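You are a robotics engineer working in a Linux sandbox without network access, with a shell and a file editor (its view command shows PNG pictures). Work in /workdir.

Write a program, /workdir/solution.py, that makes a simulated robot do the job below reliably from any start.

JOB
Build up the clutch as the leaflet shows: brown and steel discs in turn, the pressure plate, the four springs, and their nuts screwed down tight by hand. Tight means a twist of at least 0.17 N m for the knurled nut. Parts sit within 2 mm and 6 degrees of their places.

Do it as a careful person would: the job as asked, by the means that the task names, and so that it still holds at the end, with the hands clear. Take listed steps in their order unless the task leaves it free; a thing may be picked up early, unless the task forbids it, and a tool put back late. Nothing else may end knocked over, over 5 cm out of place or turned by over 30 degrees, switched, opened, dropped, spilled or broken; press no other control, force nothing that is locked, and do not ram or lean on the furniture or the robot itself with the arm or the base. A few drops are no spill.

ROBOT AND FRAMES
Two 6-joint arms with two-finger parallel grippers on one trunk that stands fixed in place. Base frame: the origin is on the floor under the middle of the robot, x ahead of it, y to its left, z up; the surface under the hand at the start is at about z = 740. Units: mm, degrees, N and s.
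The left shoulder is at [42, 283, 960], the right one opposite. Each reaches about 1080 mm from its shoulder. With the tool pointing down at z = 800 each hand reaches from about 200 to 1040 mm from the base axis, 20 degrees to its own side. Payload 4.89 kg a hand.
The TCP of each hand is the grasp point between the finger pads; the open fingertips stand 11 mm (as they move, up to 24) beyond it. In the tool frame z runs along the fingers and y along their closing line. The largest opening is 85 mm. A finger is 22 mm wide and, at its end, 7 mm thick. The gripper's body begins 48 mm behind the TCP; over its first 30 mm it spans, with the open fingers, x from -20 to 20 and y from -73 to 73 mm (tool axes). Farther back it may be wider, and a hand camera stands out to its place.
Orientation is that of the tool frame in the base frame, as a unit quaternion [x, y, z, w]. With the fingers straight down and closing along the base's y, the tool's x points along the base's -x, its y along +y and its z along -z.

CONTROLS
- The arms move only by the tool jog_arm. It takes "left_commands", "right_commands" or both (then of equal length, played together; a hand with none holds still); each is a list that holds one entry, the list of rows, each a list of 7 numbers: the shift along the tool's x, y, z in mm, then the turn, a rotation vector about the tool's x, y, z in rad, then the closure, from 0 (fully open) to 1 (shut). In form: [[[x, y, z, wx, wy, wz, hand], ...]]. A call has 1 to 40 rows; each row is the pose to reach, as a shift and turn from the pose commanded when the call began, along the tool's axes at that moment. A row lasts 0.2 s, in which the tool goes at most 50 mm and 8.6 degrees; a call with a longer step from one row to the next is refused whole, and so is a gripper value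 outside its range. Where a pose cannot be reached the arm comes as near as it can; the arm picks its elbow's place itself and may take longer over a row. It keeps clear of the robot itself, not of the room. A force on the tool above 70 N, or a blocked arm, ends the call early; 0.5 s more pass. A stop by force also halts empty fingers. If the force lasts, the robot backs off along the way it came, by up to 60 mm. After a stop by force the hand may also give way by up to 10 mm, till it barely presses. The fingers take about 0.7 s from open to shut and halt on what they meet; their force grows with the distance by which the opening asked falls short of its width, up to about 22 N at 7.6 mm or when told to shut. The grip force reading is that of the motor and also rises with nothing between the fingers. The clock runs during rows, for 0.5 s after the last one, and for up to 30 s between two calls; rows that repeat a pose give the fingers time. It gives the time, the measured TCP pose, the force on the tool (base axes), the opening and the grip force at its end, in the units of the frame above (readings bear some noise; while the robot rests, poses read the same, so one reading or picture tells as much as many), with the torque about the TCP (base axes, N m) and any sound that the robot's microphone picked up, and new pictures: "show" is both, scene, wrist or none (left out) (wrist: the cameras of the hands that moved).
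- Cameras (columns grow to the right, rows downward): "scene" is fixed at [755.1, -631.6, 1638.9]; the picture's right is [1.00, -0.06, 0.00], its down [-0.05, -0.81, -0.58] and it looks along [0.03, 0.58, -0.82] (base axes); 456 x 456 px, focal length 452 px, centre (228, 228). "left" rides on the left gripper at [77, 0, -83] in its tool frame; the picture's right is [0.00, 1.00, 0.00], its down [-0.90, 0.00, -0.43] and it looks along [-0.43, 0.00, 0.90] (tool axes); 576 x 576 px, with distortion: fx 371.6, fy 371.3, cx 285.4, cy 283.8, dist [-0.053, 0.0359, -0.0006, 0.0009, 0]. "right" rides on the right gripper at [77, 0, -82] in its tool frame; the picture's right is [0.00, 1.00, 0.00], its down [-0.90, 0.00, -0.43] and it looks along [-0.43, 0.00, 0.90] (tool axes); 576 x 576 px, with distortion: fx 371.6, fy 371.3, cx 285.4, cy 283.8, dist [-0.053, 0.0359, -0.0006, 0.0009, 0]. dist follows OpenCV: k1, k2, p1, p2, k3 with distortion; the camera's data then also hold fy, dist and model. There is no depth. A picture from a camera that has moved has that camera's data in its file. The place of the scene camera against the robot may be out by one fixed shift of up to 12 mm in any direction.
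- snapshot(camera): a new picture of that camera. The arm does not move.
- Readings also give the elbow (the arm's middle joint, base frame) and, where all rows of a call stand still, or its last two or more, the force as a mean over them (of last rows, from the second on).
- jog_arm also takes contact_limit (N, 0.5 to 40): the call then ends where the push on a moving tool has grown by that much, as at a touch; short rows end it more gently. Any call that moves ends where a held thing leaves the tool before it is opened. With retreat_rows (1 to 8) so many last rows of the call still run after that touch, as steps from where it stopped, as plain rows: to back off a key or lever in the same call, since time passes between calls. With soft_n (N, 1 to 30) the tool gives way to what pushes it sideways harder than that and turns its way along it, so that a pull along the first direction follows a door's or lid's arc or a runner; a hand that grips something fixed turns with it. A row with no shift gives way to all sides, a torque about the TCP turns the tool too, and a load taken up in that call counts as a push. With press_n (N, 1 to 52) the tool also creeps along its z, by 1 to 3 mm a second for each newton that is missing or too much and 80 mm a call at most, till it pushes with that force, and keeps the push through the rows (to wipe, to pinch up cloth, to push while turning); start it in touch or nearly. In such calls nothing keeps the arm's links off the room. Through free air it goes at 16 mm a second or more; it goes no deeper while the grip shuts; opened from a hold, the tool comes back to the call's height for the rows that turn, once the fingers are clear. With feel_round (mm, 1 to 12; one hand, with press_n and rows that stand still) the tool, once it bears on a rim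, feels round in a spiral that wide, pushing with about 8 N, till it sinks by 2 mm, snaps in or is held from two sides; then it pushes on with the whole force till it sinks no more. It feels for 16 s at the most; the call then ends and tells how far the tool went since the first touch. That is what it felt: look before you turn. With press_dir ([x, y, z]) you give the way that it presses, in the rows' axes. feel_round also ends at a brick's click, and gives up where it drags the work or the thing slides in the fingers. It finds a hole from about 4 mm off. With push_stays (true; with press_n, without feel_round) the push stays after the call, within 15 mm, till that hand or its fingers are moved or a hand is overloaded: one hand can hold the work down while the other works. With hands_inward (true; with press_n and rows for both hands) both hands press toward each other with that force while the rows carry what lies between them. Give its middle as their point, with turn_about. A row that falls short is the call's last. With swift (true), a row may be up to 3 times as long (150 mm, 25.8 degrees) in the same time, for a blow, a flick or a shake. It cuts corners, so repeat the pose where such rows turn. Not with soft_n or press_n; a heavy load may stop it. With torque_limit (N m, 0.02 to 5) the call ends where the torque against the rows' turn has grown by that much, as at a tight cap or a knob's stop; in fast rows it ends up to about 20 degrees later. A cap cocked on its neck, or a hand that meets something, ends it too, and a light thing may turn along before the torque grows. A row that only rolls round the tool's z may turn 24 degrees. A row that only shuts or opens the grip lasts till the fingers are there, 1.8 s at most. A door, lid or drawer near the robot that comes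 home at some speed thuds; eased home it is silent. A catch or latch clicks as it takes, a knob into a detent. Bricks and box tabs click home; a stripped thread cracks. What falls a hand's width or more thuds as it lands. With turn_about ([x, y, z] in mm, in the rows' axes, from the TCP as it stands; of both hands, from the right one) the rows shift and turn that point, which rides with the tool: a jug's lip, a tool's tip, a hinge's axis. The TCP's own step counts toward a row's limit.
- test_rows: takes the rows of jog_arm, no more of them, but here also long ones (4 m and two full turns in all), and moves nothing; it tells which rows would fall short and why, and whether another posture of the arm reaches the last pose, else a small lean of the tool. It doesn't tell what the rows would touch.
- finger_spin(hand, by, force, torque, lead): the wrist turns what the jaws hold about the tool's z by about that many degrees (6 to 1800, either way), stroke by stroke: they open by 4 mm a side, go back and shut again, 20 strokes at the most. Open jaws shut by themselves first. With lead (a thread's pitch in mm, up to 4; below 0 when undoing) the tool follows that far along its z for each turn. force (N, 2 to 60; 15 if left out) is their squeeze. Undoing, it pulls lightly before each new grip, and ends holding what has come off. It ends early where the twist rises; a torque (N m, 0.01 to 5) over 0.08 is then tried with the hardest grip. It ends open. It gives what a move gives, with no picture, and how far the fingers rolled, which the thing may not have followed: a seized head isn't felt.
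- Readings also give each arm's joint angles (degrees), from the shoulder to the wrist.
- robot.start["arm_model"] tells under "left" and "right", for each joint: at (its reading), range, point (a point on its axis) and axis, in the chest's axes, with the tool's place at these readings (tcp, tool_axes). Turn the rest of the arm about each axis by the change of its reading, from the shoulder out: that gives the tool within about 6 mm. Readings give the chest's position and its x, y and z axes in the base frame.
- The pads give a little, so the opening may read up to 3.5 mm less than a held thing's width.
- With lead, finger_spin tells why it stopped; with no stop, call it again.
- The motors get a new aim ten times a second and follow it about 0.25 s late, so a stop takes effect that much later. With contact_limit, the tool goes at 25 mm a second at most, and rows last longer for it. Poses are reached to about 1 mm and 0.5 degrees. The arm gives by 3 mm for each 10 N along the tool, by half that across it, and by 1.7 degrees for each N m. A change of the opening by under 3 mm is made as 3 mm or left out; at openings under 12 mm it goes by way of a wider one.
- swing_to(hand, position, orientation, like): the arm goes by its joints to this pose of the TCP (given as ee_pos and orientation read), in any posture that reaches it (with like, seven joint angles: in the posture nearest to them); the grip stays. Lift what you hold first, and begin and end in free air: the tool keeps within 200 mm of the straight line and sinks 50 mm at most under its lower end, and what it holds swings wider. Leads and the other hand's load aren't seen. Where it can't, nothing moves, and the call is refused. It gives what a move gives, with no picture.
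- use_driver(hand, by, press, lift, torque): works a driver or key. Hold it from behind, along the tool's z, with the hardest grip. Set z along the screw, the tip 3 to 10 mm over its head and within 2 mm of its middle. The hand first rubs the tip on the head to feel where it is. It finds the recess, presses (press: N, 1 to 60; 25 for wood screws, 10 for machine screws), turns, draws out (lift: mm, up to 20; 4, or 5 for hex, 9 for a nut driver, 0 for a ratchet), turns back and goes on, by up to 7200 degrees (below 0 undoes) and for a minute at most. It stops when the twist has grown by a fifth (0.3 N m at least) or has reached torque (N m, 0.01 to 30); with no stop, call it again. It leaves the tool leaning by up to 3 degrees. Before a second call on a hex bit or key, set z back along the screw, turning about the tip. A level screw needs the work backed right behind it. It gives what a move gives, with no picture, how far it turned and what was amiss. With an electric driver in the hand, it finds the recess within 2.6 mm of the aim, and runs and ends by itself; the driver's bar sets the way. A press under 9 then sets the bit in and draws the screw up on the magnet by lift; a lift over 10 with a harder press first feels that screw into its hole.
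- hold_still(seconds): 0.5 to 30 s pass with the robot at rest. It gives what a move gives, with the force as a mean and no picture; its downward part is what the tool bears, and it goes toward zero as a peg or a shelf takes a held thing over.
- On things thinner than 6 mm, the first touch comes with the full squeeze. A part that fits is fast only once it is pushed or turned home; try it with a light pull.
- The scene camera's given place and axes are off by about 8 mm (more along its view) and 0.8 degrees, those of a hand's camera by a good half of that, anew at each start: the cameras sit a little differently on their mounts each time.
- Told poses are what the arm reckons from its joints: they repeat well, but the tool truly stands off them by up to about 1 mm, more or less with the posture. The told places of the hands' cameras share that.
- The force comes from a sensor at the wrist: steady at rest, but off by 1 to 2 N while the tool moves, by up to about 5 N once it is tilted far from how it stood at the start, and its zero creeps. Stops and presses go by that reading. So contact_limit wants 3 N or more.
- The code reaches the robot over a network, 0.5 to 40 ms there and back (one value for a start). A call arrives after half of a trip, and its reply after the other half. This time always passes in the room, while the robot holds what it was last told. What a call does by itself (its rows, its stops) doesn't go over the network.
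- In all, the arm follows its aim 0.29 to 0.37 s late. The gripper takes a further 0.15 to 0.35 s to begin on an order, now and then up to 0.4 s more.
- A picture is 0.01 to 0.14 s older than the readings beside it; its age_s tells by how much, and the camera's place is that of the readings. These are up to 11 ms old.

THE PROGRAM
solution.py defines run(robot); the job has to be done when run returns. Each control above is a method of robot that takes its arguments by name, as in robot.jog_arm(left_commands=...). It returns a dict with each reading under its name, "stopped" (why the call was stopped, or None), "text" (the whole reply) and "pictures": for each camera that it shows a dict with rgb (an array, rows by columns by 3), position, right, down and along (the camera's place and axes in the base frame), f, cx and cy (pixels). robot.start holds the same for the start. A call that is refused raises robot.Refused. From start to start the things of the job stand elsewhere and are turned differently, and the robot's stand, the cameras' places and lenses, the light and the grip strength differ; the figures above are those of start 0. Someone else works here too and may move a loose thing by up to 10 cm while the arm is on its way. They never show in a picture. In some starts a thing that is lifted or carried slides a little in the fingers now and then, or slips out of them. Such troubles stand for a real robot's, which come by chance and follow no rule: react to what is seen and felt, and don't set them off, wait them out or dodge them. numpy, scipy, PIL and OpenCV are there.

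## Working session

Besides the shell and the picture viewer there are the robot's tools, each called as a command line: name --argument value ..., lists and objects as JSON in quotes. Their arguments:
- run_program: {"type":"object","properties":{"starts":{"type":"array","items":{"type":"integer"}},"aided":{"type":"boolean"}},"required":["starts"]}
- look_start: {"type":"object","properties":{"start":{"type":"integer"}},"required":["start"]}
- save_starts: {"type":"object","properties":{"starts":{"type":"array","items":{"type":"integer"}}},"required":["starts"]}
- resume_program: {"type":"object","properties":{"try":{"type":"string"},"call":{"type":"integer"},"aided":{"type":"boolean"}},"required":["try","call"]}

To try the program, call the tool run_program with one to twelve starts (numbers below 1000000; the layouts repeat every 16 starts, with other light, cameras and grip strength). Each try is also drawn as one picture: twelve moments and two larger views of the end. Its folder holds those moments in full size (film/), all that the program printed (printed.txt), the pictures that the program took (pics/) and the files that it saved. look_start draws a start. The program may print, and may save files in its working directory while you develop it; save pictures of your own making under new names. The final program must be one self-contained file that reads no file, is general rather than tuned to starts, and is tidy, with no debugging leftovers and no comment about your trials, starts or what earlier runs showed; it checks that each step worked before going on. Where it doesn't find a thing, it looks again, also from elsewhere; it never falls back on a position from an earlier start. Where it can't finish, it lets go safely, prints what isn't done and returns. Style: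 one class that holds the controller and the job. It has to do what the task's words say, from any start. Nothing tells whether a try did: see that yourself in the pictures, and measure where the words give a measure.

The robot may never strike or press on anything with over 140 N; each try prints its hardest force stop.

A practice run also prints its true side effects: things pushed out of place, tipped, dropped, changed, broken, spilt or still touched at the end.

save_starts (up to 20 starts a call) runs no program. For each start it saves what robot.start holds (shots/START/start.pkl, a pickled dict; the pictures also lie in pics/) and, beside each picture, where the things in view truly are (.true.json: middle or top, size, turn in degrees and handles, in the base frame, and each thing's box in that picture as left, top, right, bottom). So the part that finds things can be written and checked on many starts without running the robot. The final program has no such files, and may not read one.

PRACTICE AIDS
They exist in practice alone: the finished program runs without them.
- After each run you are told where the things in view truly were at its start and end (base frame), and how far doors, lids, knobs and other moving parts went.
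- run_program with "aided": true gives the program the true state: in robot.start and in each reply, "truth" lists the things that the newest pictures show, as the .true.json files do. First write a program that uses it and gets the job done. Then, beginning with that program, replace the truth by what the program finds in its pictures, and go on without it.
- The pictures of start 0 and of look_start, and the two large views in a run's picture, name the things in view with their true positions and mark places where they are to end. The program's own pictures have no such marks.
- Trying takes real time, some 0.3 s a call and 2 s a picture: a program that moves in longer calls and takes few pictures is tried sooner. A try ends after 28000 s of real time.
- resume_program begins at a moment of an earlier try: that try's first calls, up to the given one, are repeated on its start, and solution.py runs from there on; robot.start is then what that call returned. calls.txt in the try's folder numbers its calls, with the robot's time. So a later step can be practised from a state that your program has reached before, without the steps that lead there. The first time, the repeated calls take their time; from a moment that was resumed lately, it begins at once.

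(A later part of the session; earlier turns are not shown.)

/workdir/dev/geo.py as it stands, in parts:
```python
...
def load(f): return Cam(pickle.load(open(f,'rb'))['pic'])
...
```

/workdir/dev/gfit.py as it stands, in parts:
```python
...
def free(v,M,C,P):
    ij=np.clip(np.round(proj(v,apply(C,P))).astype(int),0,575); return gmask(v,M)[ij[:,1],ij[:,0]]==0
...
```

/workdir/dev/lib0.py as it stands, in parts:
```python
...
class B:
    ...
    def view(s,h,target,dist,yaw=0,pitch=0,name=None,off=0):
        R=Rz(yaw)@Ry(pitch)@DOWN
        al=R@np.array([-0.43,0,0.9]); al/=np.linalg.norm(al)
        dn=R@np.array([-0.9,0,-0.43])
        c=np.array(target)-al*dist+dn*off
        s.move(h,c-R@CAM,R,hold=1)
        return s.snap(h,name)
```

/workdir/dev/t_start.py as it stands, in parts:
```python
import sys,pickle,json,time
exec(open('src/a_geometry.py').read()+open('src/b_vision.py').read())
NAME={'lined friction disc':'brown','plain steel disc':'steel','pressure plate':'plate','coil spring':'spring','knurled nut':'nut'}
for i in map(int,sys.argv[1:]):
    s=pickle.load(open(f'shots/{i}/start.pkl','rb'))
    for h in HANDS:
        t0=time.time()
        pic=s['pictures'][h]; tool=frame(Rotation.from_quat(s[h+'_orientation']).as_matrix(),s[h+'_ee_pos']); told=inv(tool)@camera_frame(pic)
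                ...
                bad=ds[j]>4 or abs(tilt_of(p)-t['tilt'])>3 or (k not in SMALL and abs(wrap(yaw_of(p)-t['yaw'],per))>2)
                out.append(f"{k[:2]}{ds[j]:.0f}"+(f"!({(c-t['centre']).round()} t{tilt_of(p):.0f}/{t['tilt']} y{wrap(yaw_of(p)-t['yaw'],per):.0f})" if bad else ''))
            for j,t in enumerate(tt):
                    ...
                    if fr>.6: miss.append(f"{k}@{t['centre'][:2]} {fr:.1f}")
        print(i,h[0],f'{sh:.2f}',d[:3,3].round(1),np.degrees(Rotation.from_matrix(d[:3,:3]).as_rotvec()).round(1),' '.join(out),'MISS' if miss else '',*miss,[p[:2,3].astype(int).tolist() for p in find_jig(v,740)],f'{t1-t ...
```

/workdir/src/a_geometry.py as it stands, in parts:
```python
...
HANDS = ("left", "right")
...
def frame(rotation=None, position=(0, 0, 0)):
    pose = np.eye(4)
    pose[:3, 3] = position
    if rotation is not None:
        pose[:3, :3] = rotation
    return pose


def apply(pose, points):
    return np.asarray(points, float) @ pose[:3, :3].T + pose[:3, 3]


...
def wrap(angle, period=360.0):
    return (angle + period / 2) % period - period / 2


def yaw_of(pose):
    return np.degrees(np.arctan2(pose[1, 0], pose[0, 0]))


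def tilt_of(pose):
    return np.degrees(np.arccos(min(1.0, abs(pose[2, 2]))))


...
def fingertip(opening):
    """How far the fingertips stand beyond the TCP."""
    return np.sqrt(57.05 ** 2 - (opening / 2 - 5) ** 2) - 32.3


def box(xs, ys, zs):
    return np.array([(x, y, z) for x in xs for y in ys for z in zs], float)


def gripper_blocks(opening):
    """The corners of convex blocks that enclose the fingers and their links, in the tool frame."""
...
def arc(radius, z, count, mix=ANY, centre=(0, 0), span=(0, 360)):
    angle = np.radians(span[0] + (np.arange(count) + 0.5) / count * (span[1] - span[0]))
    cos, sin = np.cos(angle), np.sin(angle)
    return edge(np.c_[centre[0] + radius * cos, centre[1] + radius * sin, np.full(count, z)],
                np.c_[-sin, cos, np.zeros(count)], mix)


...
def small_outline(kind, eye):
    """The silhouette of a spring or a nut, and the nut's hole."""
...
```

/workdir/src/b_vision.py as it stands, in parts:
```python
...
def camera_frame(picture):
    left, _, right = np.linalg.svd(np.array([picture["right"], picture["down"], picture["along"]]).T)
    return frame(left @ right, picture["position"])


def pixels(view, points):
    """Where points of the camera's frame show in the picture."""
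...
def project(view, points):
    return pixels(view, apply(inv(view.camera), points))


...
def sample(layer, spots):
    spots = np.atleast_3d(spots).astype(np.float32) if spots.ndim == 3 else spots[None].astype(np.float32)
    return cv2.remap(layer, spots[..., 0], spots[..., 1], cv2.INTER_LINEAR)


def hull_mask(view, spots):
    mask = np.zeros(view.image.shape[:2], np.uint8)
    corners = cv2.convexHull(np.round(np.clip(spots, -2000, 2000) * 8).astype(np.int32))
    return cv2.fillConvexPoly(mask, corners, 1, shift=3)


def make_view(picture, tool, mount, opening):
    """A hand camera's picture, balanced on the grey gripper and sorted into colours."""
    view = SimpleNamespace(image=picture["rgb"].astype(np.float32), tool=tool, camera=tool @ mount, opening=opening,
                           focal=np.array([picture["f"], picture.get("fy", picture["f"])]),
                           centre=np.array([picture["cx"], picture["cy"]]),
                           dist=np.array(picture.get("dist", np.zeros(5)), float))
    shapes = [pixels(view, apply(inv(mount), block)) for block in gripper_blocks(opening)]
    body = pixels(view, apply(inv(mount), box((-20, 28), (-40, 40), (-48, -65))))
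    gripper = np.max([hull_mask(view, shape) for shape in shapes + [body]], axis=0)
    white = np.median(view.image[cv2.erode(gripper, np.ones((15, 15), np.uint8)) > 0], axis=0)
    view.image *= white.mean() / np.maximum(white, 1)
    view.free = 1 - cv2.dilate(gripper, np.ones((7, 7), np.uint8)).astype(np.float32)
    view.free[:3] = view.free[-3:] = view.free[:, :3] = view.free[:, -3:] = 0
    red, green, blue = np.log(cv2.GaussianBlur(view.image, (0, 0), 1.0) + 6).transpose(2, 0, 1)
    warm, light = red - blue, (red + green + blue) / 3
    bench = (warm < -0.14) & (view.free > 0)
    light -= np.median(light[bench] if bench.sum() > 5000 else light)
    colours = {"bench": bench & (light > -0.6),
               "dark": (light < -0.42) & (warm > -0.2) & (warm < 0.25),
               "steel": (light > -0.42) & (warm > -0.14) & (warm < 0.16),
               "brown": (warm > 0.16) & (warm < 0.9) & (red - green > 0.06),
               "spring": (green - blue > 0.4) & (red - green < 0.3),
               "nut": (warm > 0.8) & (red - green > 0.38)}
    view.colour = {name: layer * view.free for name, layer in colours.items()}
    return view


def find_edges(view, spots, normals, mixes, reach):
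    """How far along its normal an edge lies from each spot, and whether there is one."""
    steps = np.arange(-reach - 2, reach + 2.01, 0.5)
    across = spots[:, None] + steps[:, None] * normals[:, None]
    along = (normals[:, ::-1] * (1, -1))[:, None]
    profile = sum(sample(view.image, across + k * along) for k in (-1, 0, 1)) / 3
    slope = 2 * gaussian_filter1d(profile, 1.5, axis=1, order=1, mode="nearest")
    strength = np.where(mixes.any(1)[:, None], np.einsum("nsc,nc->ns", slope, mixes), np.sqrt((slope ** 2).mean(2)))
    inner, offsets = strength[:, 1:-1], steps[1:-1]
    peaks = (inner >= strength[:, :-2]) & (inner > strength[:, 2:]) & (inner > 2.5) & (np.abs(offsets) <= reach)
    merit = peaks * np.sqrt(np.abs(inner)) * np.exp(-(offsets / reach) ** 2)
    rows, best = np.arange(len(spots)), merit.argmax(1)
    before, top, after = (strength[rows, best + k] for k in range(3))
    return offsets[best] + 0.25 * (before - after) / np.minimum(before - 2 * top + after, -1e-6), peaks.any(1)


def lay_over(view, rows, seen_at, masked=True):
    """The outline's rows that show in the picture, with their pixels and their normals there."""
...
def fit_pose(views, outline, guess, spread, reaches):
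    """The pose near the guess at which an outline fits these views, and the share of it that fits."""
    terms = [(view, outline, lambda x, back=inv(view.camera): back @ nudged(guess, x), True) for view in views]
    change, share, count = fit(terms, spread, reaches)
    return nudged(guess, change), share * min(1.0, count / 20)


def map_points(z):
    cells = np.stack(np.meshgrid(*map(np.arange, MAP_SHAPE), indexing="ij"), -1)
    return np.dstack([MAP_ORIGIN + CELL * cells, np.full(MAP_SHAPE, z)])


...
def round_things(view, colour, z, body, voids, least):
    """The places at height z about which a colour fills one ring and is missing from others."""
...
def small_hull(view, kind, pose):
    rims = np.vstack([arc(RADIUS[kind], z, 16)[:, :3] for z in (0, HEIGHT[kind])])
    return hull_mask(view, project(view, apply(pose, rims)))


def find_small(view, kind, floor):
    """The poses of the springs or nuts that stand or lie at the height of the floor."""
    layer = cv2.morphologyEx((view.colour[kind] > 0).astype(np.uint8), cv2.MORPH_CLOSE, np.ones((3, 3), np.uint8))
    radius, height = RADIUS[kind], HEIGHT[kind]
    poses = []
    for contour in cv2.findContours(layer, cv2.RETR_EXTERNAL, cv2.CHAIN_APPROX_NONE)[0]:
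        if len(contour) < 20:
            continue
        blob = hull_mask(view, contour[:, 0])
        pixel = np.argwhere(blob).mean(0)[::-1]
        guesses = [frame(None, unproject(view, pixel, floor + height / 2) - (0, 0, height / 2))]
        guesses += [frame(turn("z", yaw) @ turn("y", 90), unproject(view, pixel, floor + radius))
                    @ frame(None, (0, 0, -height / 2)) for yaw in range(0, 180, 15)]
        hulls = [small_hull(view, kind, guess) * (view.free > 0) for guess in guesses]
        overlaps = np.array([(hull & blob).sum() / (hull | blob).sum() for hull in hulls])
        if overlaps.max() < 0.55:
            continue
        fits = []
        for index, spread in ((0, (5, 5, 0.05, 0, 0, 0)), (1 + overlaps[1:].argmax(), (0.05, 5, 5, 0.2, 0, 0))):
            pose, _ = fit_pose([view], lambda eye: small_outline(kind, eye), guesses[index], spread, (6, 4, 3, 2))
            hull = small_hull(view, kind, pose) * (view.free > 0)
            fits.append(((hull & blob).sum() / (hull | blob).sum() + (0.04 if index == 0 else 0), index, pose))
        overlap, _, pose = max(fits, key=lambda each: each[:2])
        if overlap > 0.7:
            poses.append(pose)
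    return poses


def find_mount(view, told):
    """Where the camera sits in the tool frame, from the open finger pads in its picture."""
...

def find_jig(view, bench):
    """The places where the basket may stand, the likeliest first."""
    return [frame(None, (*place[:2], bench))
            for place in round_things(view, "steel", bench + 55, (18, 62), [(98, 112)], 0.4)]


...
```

View /workdir/view/nut.png

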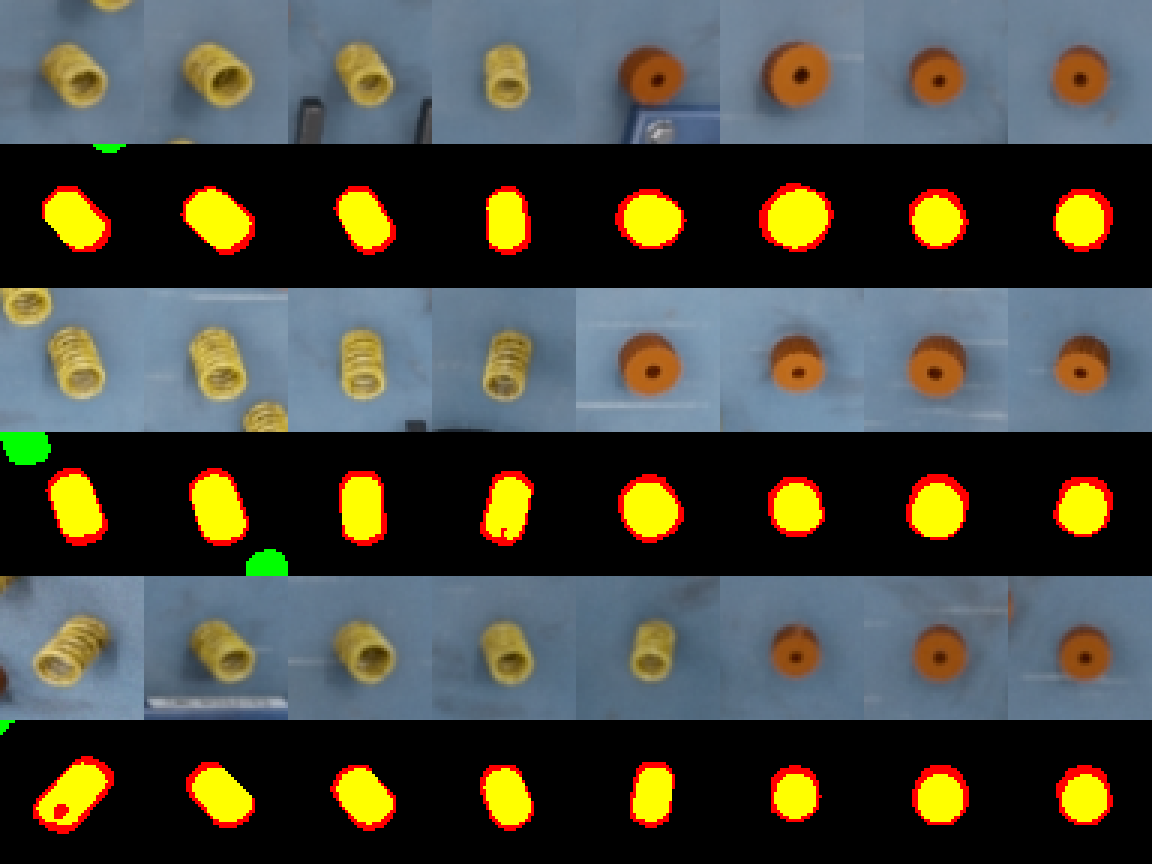

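```bash
cd /workdir; python - <<'E'
s=open('src/b_vision.py').read()
s=s.replace("blob = hull_mask(view, contour[:, 0])\n","blob = cv2.dilate(hull_mask(view, contour[:, 0]), np.ones((3, 3), np.uint8))\n")
s=s.replace("""            pose, _ = fit_pose([view], lambda eye: small_outline(kind, eye), guesses[index], spread, (6, 4, 3, 2))
            hull = small_hull(view, kind, pose) * (view.free > 0)
            fits.append(((hull & blob).sum() / (hull | blob).sum() + (0.04 if index == 0 else 0), index, pose))
        overlap, _, pose = max(fits, key=lambda each: each[:2])
        if overlap > 0.7:
            poses.append(pose)
""","""            pose, share = fit_pose([view], lambda eye: small_outline(kind, eye), guesses[index], spread, (6, 4, 3, 2))
            hull = small_hull(view, kind, pose) * (view.free > 0)
            overlap = (hull & blob).sum() / (hull | blob).sum()
            fits.append((overlap + 0.5 * share + (0.1 if index == 0 else 0), overlap, pose))
        if DEBUG: print(kind, [np.round(f[:2], 2).tolist() for f in fits])
        _, overlap, pose = max(fits, key=lambda each: each[0])
        if overlap > 0.7:
            poses.append(pose)
""")
s=s.replace("""    return [frame(None, (*place[:2], bench))
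            for place in round_things(view, "steel", bench + 55, (18, 62), [(98, 112)], 0.4)]
""","""    places = round_things(view, "steel", bench + 55, (18, 62), [(98, 112)], 0.4)
    sides = [project(view, place + arc(125, -55, 36)[:, :3]) for place in places]
    return [frame(None, (*place[:2], bench)) for place, spots in zip(places, sides)
            if sample(view.colour["bench"], spots).sum() > 0.7 * sample(view.free, spots).sum()]
""")
open('src/b_vision.py','w').write(s)
t=open('dev/t_start.py').read()
t=t.replace("NAME=","DEBUG=0\nNAME=",1)
t=t.replace("""out.append(f"{k[:2]}{ds[j]:.0f}"+(f"!({(c-t['centre']).round()} t{tilt_of(p):.0f}/{t['tilt']} y{wrap(yaw_of(p)-t['yaw'],per):.0f})" if bad else ''))""","""out.append(f"{k[:2]}{ds[j]:.0f}!({(c-t['centre']).round()} t{tilt_of(p):.0f}/{t['tilt']} y{wrap(yaw_of(p)-t['yaw'],per):.0f})" if bad else k[0])""")
t=t.replace("d[:3,3].round(1),np.degrees(Rotation.from_matrix(d[:3,:3]).as_rotvec()).round(1),","").replace(",f'{t1-t0:.1f}+{time.time()-t1:.1f}s'","")
open('dev/t_start.py','w').write(t)
E
python dev/t_start.py $(seq 0 15) | cut -c1-260
```

```text
0 l 0.95 b s s n n n MISS steel@[704.0, 505.0] 1.0 steel@[886.0, 297.0] 1.0 []
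0 r 0.99 b p s s s s n n n n  [[836, 88]]
1 l 0.94 b s s s n n  []
1 r 0.97 b p s s s s n n n n  []
2 l 0.95 b s s s s s  [[776, 80]]
2 r 0.95 b s s s s n n n n  [[794, 98]]
3 l 1.00 b s s s s n  [[826, 52]]
3 r 0.98 b p s s s s n n n n  [[830, 34], [836, -22]]
4 l 0.99 b s s s n n n n  [[876, 150], [932, 148]]
4 r 0.99 p s s s s n n n  []
5 l 0.98 b s n  [[840, 76], [794, 44]]
5 r 0.92 br6!([ 6.  0. -2.] t1/0 y-1) p s s s sp6!([ 4.  5. -0.] t0/0 y15) nu5!([4. 3. 0.] t0/0 y-13) nu4!([3. 2. 0.] t0/0 y2) n n  [[884, 38], [902, -14], [1090, -134]]
6 l 0.98 b s s sp4!([ 4. -1. -0.] t0/0 y14) s n n  [[832, 102], [784, 130], [686, 454], [882, 126], [846, 294]]
6 r 0.98 s s s n n n n  []
7 l 0.99 b s s s n n n  []
7 r 0.97 b p s s s s n n n  []
8 l 0.98 b b s s s  [[832, 52], [790, 16], [780, 72], [850, 254], [692, 410]]
8 r 1.00 b p s s s s n n n n  [[828, 46]]
9 l 0.98 b s s s s s s n  [[878, 104], [898, 290]]
9 r 0.99 br9!([ 8.  1. -3.] t9/9 y-2) p s s s s n n n n  []
10 l 0.98 b br6!([ 4.  2. -4.] t1/0 y-0) s s s n n MISS steel@[729.0, 480.0] 0.9 [[884, 112]]
10 r 0.97 b p s s s s n n n n  [[1074, -8]]
11 l 0.99 b b s s s n  [[854, 154], [894, 356], [728, 520]]
11 r 0.95 b p s s s s n n n n  []
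12 l 0.98 b b s s s n  [[834, 60], [672, 408]]
12 r 0.99 b p s s s s n n n n  [[834, 36], [506, -94]]
13 l 0.97 b b s s s n  [[862, 42], [556, 102], [900, 248], [740, 406]]
13 r 0.99 b p s s s s n n n n  [[1084, -70], [836, 18], [848, 74]]
14 l 0.99 br5!([ 3.  1. -3.] t0/0 y-0) b s s s s n n  [[878, 50], [728, 406], [822, 58]]
14 r 0.98 b p s s s n n n n  []
15 l 0.99 b b s s  [[832, 200], [1070, 350], [782, 176], [850, 404], [692, 564], [1088, 402]]
15 r 0.99 b p s s s s n n n n  [[1090, -26]]
```

```bash
cd /workdir; cat > dev/t_col.py <<'E'
import sys,pickle,json,time
exec(open('src/a_geometry.py').read()+open('src/b_vision.py').read())
COL={'bench':(120,90,60),'dark':(0,0,0),'steel':(255,255,255),'brown':(30,80,140),'spring':(0,255,255),'nut':(0,100,255),'base':(255,0,0)}
def paint(v):
    o=np.full(v.image.shape,(160,0,160),np.uint8)
    for k,c in COL.items():
        if k in v.colour: o[v.colour[k]>0]=c
    return np.vstack([np.clip(v.image,0,255).astype(np.uint8)[:,:,::-1],o])
if __name__=='__main__':
  tiles=[]
  for a in sys.argv[1:]:
    i,h=a[:-1],{'l':'left','r':'right'}[a[-1]]
    s=pickle.load(open(f'shots/{i}/start.pkl','rb'))
    pic=s['pictures'][h]; tool=frame(Rotation.from_quat(s[h+'_orientation']).as_matrix(),s[h+'_ee_pos']); told=inv(tool)@camera_frame(pic)
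    v=make_view(pic,tool,told,s[h+'_opening']); M,sh=find_mount(v,told); v=make_view(pic,tool,M,s[h+'_opening'])
    tiles.append(paint(v))
  cv2.imwrite('view/col.png',cv2.resize(np.hstack(tiles),None,fx=.75,fy=.75,interpolation=cv2.INTER_AREA))
E
python dev/t_col.py 0l 10l 15l
```

```text
(no output)
```

View /workdir/view/col.png

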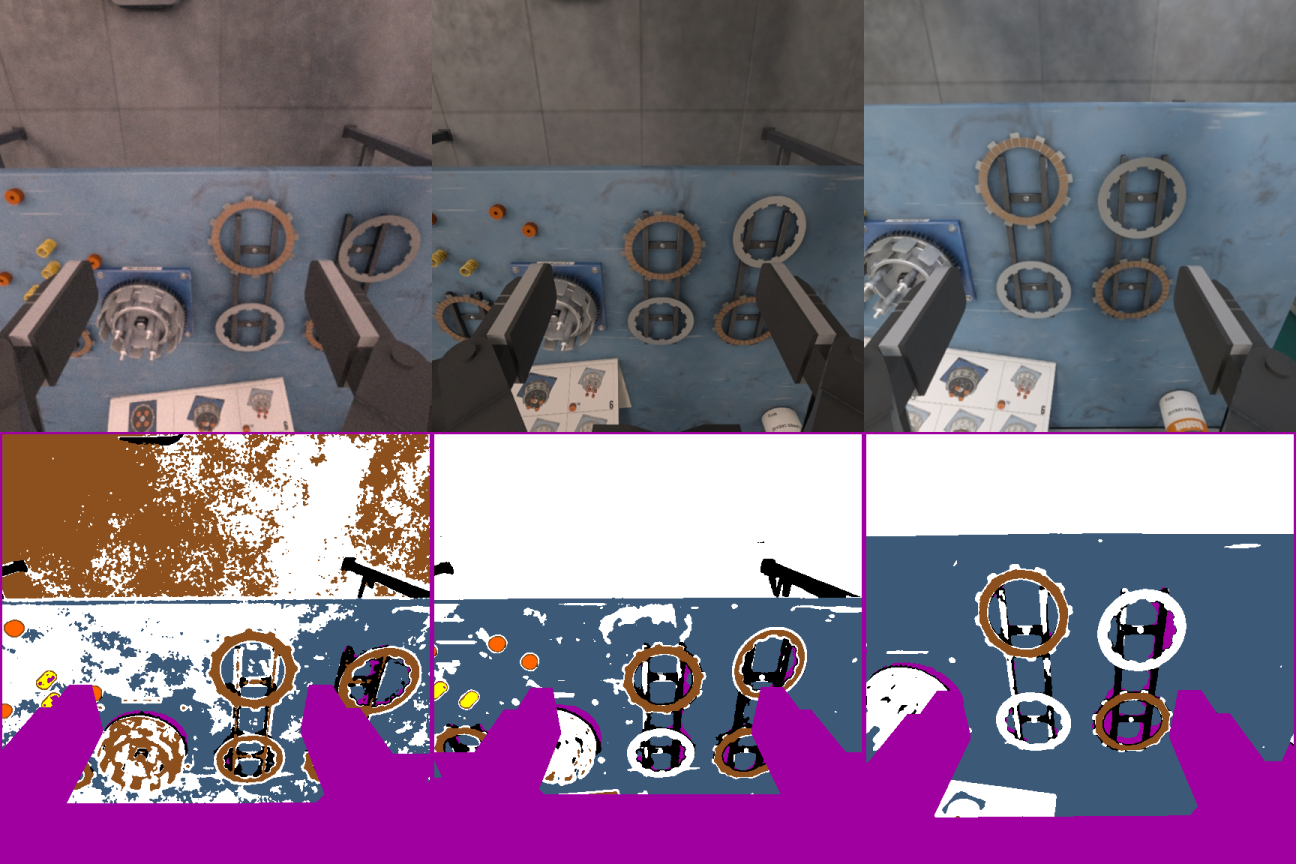

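```bash
cd /workdir; cat > dev/t_mask.py <<'E'
import sys,pickle,json,time
exec(open('src/a_geometry.py').read()+open('src/b_vision.py').read())
tiles=[]
d=pickle.load(open('runs/004_start1/F0.pkl','rb'))
tool=frame(d['pose'][1],d['pose'][0]); told=inv(tool)@camera_frame(d['pic']); M,sh=find_mount(make_view(d['pic'],tool,told,d['open']),told)
for n in ('F0','F55','F80'):
    d=pickle.load(open(f'runs/004_start1/{n}.pkl','rb')); tool=frame(d['pose'][1],d['pose'][0])
    v=make_view(d['pic'],tool,M,d['open'])
    im=np.clip(v.image*1.4,0,255).astype(np.uint8)[:,:,::-1].copy()
    cv2.drawContours(im,cv2.findContours((v.free>0).astype(np.uint8),cv2.RETR_LIST,cv2.CHAIN_APPROX_NONE)[0],-1,(0,0,255),1)
    tiles.append(im[200:])
cv2.imwrite('view/col.png',np.hstack(tiles))
E
python dev/t_mask.py
```

```text
(no output)
```

View /workdir/view/col.png

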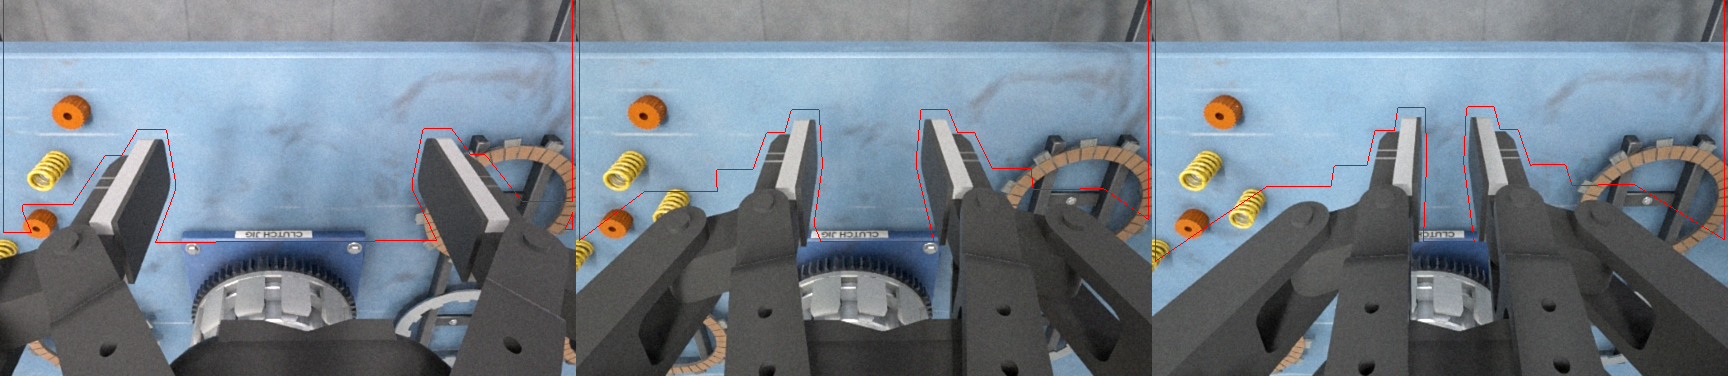

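```bash
cd /workdir; cat > dev/t_wb.py <<'E'
import sys,pickle,json,time
exec(open('src/a_geometry.py').read()+open('src/b_vision.py').read())
def stats(pic,tool,M,op):
    v=make_view(pic,tool,M,op); im=pic['rgb'].astype(float); out=[]
    half,tip=op/2,fingertip(op)
    for name,pts in (('side',box((11,),np.linspace(half+2.5,half+5.5,5),np.linspace(tip-4,tip-34,30))),('face',box(np.linspace(-8,8,8),(half,),np.linspace(tip-4,tip-34,20)))):
        pts=np.vstack([pts,pts*(1,-1,1)]); c=np.median(sample(im.astype(np.float32),pixels(v,apply(inv(M),pts)))[0],0)
        out+=[c.mean(),np.log(c[0]/c[2]),np.log(c[0]/c[1])]
    P=map_points(740)[100:280:3,100:580:3].reshape(-1,3); sp=project(v,P); ok=sample(v.free,sp)[0]>.99
    c=np.median(sample(im.astype(np.float32),sp)[0][ok],0); out+=[c.mean(),np.log(c[0]/c[2])-out[1],np.log(c[0]/c[1])-out[2]]
    return np.round(out,2).tolist()
d=pickle.load(open('runs/004_start1/F0.pkl','rb'))
tool=frame(d['pose'][1],d['pose'][0]); told=inv(tool)@camera_frame(d['pic']); M,sh=find_mount(make_view(d['pic'],tool,told,d['open']),told)
for n in ('F0','L00','L02','L05','L07','L10','L13'):
    d=pickle.load(open(f'runs/004_start1/{n}.pkl','rb')); tool=frame(d['pose'][1],d['pose'][0]); print(n,stats(d['pic'],tool,M,d['open']))
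for i in range(0,16,2):
  for h in HANDS:
    s=pickle.load(open(f'shots/{i}/start.pkl','rb'))
    pic=s['pictures'][h]; tool=frame(Rotation.from_quat(s[h+'_orientation']).as_matrix(),s[h+'_ee_pos']); told=inv(tool)@camera_frame(pic)
    M,sh=find_mount(make_view(pic,tool,told,s[h+'_opening']),told); print(i,h[0],stats(pic,tool,M,s[h+'_opening']))
E
python dev/t_wb.py
```

```text
F0 [148.8300018310547, 0.009999999776482582, 0.009999999776482582, 46.810001373291016, -0.09000000357627869, -0.03999999910593033, 124.91000366210938, -0.30000001192092896, -0.17000000178813934]
L00 [155.6300048828125, 0.009999999776482582, 0.009999999776482582, 49.709999084472656, -0.029999999329447746, -0.019999999552965164, 125.41999816894531, -0.18000000715255737, -0.10999999940395355]
L02 [96.5999984741211, 0.009999999776482582, 0.009999999776482582, 56.34000015258789, -0.029999999329447746, -0.019999999552965164, 149.47999572753906, -0.18000000715255737, -0.09000000357627869]
L05 [161.14999389648438, 0.009999999776482582, 0.009999999776482582, 52.130001068115234, -0.009999999776482582, -0.009999999776482582, 130.74000549316406, -0.18000000715255737, -0.10000000149011612]
L07 [104.05999755859375, 0.009999999776482582, -0.0, 45.5099983215332, 0.019999999552965164, 0.009999999776482582, 128.05999755859375, -0.14000000059604645, -0.05000000074505806]
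L10 [99.26000213623047, -0.09000000357627869, -0.05000000074505806, 54.29999923706055, 0.05000000074505806, 0.019999999552965164, 106.18000030517578, -0.07999999821186066, -0.05999999865889549]
L13 [160.74000549316406, 0.009999999776482582, 0.009999999776482582, 52.189998626708984, -0.03999999910593033, -0.029999999329447746, 128.52999877929688, -0.20000000298023224, -0.10999999940395355]
0 l [151.5800018310547, -0.15000000596046448, -0.09000000357627869, 49.22999954223633, -0.1899999976158142, -0.10000000149011612, 108.48999786376953, -0.25, -0.15000000596046448]
0 r [152.1699981689453, -0.029999999329447746, -0.029999999329447746, 52.63999938964844, -0.05999999865889549, -0.03999999910593033, 122.80999755859375, -0.3199999928474426, -0.18000000715255737]
2 l [146.41000366210938, -0.009999999776482582, 0.0, 44.7400016784668, -0.03999999910593033, -0.019999999552965164, 100.2699966430664, -0.25, -0.1599999964237213]
2 r [145.11000061035156, 0.12999999523162842, 0.07000000029802322, 45.81999969482422, 0.11999999731779099, 0.05999999865889549, 105.16000366210938, -0.3199999928474426, -0.18000000715255737]
4 l [143.7899932861328, 0.05000000074505806, 0.05999999865889549, 46.459999084472656, 0.029999999329447746, 0.03999999910593033, 109.83000183105469, -0.1899999976158142, -0.11999999731779099]
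4 r [146.60000610351562, -0.009999999776482582, 0.009999999776482582, 51.630001068115234, -0.029999999329447746, -0.009999999776482582, 126.16999816894531, -0.27000001072883606, -0.17000000178813934]
6 l [113.0, 0.029999999329447746, 0.029999999329447746, 36.91999816894531, 0.029999999329447746, 0.019999999552965164, 83.66000366210938, -0.23000000417232513, -0.12999999523162842]
6 r [142.14999389648438, 0.019999999552965164, 0.019999999552965164, 48.72999954223633, -0.05000000074505806, -0.009999999776482582, 121.33000183105469, -0.3199999928474426, -0.1899999976158142]
8 l [110.9800033569336, -0.019999999552965164, 0.009999999776482582, 34.43000030517578, -0.03999999910593033, 0.009999999776482582, 79.29000091552734, -0.23999999463558197, -0.17000000178813934]
8 r [142.30999755859375, 0.009999999776482582, 0.009999999776482582, 48.95000076293945, -0.009999999776482582, 0.019999999552965164, 114.69000244140625, -0.30000001192092896, -0.18000000715255737]
10 l [108.26000213623047, -0.009999999776482582, -0.019999999552965164, 37.029998779296875, -0.019999999552965164, -0.019999999552965164, 85.4000015258789, -0.23999999463558197, -0.11999999731779099]
10 r [126.9000015258789, -0.03999999910593033, -0.03999999910593033, 41.810001373291016, -0.05999999865889549, -0.05999999865889549, 103.44000244140625, -0.3499999940395355, -0.20000000298023224]
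12 l [141.97999572753906, -0.09000000357627869, -0.05000000074505806, 47.54999923706055, -0.11999999731779099, -0.07000000029802322, 105.51000213623047, -0.23999999463558197, -0.14000000059604645]
12 r [145.16000366210938, 0.009999999776482582, -0.009999999776482582, 47.7400016784668, -0.05999999865889549, -0.05000000074505806, 116.66999816894531, -0.3100000023841858, -0.18000000715255737]
14 l [157.60000610351562, 0.05000000074505806, 0.03999999910593033, 50.400001525878906, 0.05999999865889549, 0.07000000029802322, 111.26000213623047, -0.27000001072883606, -0.1599999964237213]
14 r [146.55999755859375, 0.07999999821186066, 0.05000000074505806, 50.97999954223633, 0.05000000074505806, 0.03999999910593033, 117.05999755859375, -0.3199999928474426, -0.1899999976158142]
```

```bash
cd /workdir; python - <<'E'
s=open('src/b_vision.py').read()
a=s.index('def make_view'); b=s.index('def find_edges')
s=s[:a]+'''def make_view(picture, tool, opening, mount, balance):
    """A hand camera's picture, freed of its colour cast and sorted into colours."""
    view = SimpleNamespace(image=(picture["rgb"] * balance).astype(np.float32), tool=tool, camera=tool @ mount,
                           opening=opening, focal=np.array([picture["f"], picture.get("fy", picture["f"])]),
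                           centre=np.array([picture["cx"], picture["cy"]]),
                           dist=np.array(picture.get("dist", np.zeros(5)), float))
    blocks = gripper_blocks(opening) + [box((-20, 17), (-40, 40), (-48, -65))]
    gripper = np.max([hull_mask(view, pixels(view, apply(inv(mount), block))) for block in blocks], axis=0)
    view.free = 1 - cv2.dilate(gripper, np.ones((7, 7), np.uint8)).astype(np.float32)
    view.free[:3] = view.free[-3:] = view.free[:, :3] = view.free[:, -3:] = 0
    red, green, blue = np.log(cv2.GaussianBlur(view.image, (0, 0), 1.0) + 6).transpose(2, 0, 1)
    warm, light = red - blue, (red + green + blue) / 3
    bench = (warm < -0.12) & (view.free > 0)
    light -= np.median(light[bench] if bench.sum() > 5000 else light)
    colours = {"bench": bench & (light > -0.6),
               "dark": (light < -0.42) & (warm > -0.2) & (warm < 0.25),
               "steel": (light > -0.42) & (warm > -0.12) & (warm < 0.18),
               "brown": (warm > 0.18) & (warm < 0.9) & (red - green > 0.06),
               "spring": (green - blue > 0.4) & (red - green < 0.3),
               "nut": (warm > 0.8) & (red - green > 0.38)}
    view.colour = {name: layer * view.free for name, layer in colours.items()}
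    return view


'''+s[b:]
a=s.index('def find_jig')
s=s[:a]+'''def find_balance(view, mount):
    """The gains of red, green and blue that make the light sides of the fingers grey."""
    half, tip = view.opening / 2, fingertip(view.opening)
    side = box((11,), half + np.linspace(2.5, 5.5, 5), tip - np.linspace(4, 34, 30))
    white = np.median(sample(view.image, pixels(view, apply(inv(mount), np.vstack([side, side * (1, -1, 1)]))))[0], 0)
    return white.mean() / np.maximum(white, 1)


'''+s[a:]
open('src/b_vision.py','w').write(s)
open('dev/common.py','w').write('''import sys,pickle,json,time,glob
DEBUG=0
exec(open('/workdir/src/a_geometry.py').read()+open('/workdir/src/b_vision.py').read())
NAME={'lined friction disc':'brown','plain steel disc':'steel','pressure plate':'plate','coil spring':'spring','knurled nut':'nut'}
def cal(pic,tool,op):
    told=inv(tool)@camera_frame(pic); v=make_view(pic,tool,op,told,np.ones(3)); M,sh=find_mount(v,told); return M,find_balance(v,M),sh
def start_view(i,h):
    s=pickle.load(open(f'/workdir/shots/{i}/start.pkl','rb'))
    pic=s['pictures'][h]; tool=frame(Rotation.from_quat(s[h+'_orientation']).as_matrix(),s[h+'_ee_pos']); op=s[h+'_opening']
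    M,W,sh=cal(pic,tool,op); return make_view(pic,tool,op,M,W),sh
COL={'bench':(120,90,60),'dark':(0,0,0),'steel':(255,255,255),'brown':(30,80,140),'spring':(0,255,255),'nut':(0,100,255)}
def bgr(v): return np.clip(v.image,0,255).astype(np.uint8)[:,:,::-1].copy()
def paint(v):
    o=np.full(v.image.shape,(160,0,160),np.uint8)
    for k,c in COL.items(): o[v.colour[k]>0]=c
    return o
def draw(im,v,rows,pose,col=(0,0,255),sc=1):
    r,sp,n=lay_over(v,rows,inv(v.camera)@pose)
    for p in sp: cv2.circle(im,tuple(np.round((p+.5)*sc*16-8).astype(int)),14,col,-1,cv2.LINE_AA,4)
''')
t=open('dev/t_start.py').read()
a=t.index('for i in map')
t="exec(open('dev/common.py').read())\n"+t[a:]
a=t.index("        t0=time.time()"); b=t.index("        T=json")
t=t[:a]+"        v,sh=start_view(i,h)\n"+t[b:]
t=t.replace("    s=pickle.load(open(f'shots/{i}/start.pkl','rb'))\n","")
open('dev/t_start.py','w').write(t)
E
python dev/t_start.py $(seq 0 15) | cut -c1-200
```

```text
0 l 0.95 b s s s s n n n  [[826, 102], [882, 102]]
0 r 0.99 b p s s s s n n n n  [[826, 90]]
1 l 0.94 b b s s s s n n  [[854, 80]]
1 r 0.97 b p s s s s n n n n  []
2 l 0.95 b s s s s s  [[776, 80]]
2 r 0.95 b s s s s n n n n  [[794, 98]]
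3 l 1.00 b s s s s n  [[826, 50]]
3 r 0.98 b p s s s s n n n n  [[830, 34], [836, -22]]
4 l 0.99 b s s s n n n n  [[876, 150], [932, 148], [820, 154]]
4 r 0.99 p s s s s n n n  []
5 l 0.98 b s s n  [[814, 50]]
5 r 0.92 br6!([ 6.  0. -2.] t1/0 y-1) p s s s sp6!([ 4.  5. -0.] t0/0 y-15) nu5!([4. 3. 0.] t0/0 y-13) nu4!([3. 2. 0.] t0/0 y2) n n  [[882, 38], [906, -12], [1090, -134]]
6 l 0.98 b s s sp4!([ 4. -1. -0.] t0/0 y14) s n n  [[832, 102], [784, 130], [686, 452], [878, 70]]
6 r 0.98 b p s s s n n n n  []
7 l 0.99 b s s s n n n  []
7 r 0.95 b p s s s s n n n  [[1044, -62]]
8 l 0.97 b b s s s  [[832, 52], [1084, 150], [790, 16], [780, 72], [848, 252], [692, 410]]
8 r 1.00 b p s s s s n n n n  [[826, 42]]
9 l 0.98 b s s s s s s n  [[880, 104], [1080, 252], [828, 122], [898, 290], [736, 452]]
9 r 0.99 br9!([ 8.  1. -3.] t9/9 y-2) p s s s s n n n n  []
10 l 0.98 b br5!([ 4.  2. -3.] t1/0 y-0) s s s s n n  [[878, 108], [824, 120], [892, 296]]
10 r 0.97 b p s s s s n n n n  []
11 l 0.98 b b s s s n  [[854, 154], [894, 356], [818, 112], [728, 520]]
11 r 0.95 b p s s s s n n n n  []
12 l 0.98 b b s s s n  [[834, 60], [672, 408]]
12 r 0.99 b p s s s s n n n n  [[832, 36], [506, -94]]
13 l 0.97 b b s s s n  [[862, 42], [898, 248], [740, 406]]
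13 r 0.99 b p s s s s n n n n  [[850, 74]]
14 l 0.99 br5!([ 3.  1. -3.] t0/0 y-0) b s s s s n n  [[878, 50], [728, 406], [926, 78], [822, 58]]
14 r 0.98 b p s s s n n n n  []
15 l 0.99 b b s s  [[834, 200], [782, 182], [850, 404], [692, 564]]
15 r 0.99 b p s s s s n n n n  [[822, 166], [1090, -26]]
```

```bash
cd /workdir; python - <<'E'
import pickle,numpy as np
s=pickle.load(open('shots/1/start.pkl','rb'))
print([k for k in s])
for k,v in s['arm_model']['left'].items(): print(k,v)
print(s['arm_model']['right']['joints'][0] if 'joints' in s['arm_model']['right'] else '')
for i in range(0,16,3):
    s=pickle.load(open(f'shots/{i}/start.pkl','rb')); print(i,s['chest position'],s['chest axes'],s['left_ee_pos'],s['right_ee_pos'],s['left_orientation'])
print(s['pictures']['left'].keys())
E
grep -i "short\|reach" runs/004_start1/printed.txt | cut -c1-400 | head -4
```

```text
['stopped', 'text', 'time', 'left_ee_pos', 'left_orientation', 'left_wrist_force', 'left_moment', 'left_opening', 'left_grasp_force', 'left_joint angles', 'left_elbow', 'right_ee_pos', 'right_orientation', 'right_wrist_force', 'right_moment', 'right_opening', 'right_grasp_force', 'right_joint angles', 'right_elbow', 'chest position', 'chest axes', 'pictures', 'arm_model']
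at [5.96, -2.88, 0.0, 103.45, 100.54, 89.93, 5.95]
range [[-170.0, 170.0], [-95.0, 112.0], [0.0, 0.0], [2.0, 164.0], [-66.0, 273.0], [-170.0, 170.0], [-175.0, 175.0]]
point [[60.0, 420.0, 0.0], [45.7, 282.7, 0.0], [45.7, 282.7, 0.0], [38.0, 415.3, 424.5], [421.3, 375.2, 352.6], [408.1, 248.9, 352.6], [507.5, 238.4, 252.6]]
axis [[0.0, 0.0, -1.0], [0.1038, 0.9946, 0.0], [0.0, 0.0, 0.0], [0.1038, 0.9946, 0.0], [-0.1038, -0.9946, 0.0], [0.9946, -0.1038, -0.0004], [0.0005, 0.0012, 1.0]]
slides [False, False, False, False, False, False, False]
tcp [507.4, 238.3, 110.5]
tool_axes [[-1.0, 0.0001, 0.0005], [0.0001, 1.0, -0.0012], [-0.0005, -0.0012, -1.0]]

0 [-0.1, 0.1, 960.1] [[1.0, -0.0004, 0.0], [0.0004, 1.0, 0.0], [0.0, 0.0, 1.0]] [513.4, 224.8, 1065.0] [624.0, -267.5, 1118.1] [0.0, 1.0, 0.0, 0.0]
3 [-0.1, -0.1, 960.0] [[1.0, -0.0004, 0.0], [0.0004, 1.0, 0.0], [0.0, 0.0, 1.0]] [540.6, 147.8, 1063.2] [574.4, -332.4, 1090.5] [0.0, 1.0, 0.0, 0.0]
6 [0.0, -0.0, 960.1] [[1.0, -0.0004, 0.0], [0.0004, 1.0, 0.0], [0.0, 0.0, 1.0]] [563.6, 251.9, 1064.8] [554.3, -237.6, 1043.9] [-0.001, 1.0, -0.001, 0.002]
9 [0.0, -0.0, 959.8] [[1.0, -0.0004, 0.0], [0.0004, 1.0, 0.0], [0.0, 0.0, 1.0]] [601.1, 231.3, 1128.1] [638.7, -283.2, 1049.6] [0.0, 1.0, 0.0, -0.001]
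12 [0.1, -0.1, 959.9] [[1.0, -0.0004, 0.0], [0.0004, 1.0, 0.0], [0.0, 0.0, 1.0]] [505.3, 242.4, 1055.7] [633.1, -289.8, 1059.0] [0.001, 1.0, 0.0, 0.0]
15 [-0.1, 0.0, 960.0] [[1.0, -0.0004, 0.0], [0.0004, 1.0, 0.0], [0.0, 0.0, 1.0]] [613.0, 472.8, 1067.0] [623.3, -206.7, 1113.5] [0.001, 1.0, 0.0, 0.0]
dict_keys(['position', 'right', 'down', 'along', 'f', 'cx', 'cy', 'fy', 'dist', 'model', 'age_s', 'rgb'])
[905, 22, 855] 0 left hand would fall short: row 1 (row 1: joint 3 at its end (1 is at the shoulder); short by 26.0 mm and 4.0 degrees; no clear posture reaches the last pose from here; it does with the tool turned by [10.0, -28.0, 0.0] degrees about the base axes)
[905, 22, 855] 5 every row is in reach
[905, 72, 855] 0 every row is in reach
[905, 72, 855] 5 every row is in reach
```

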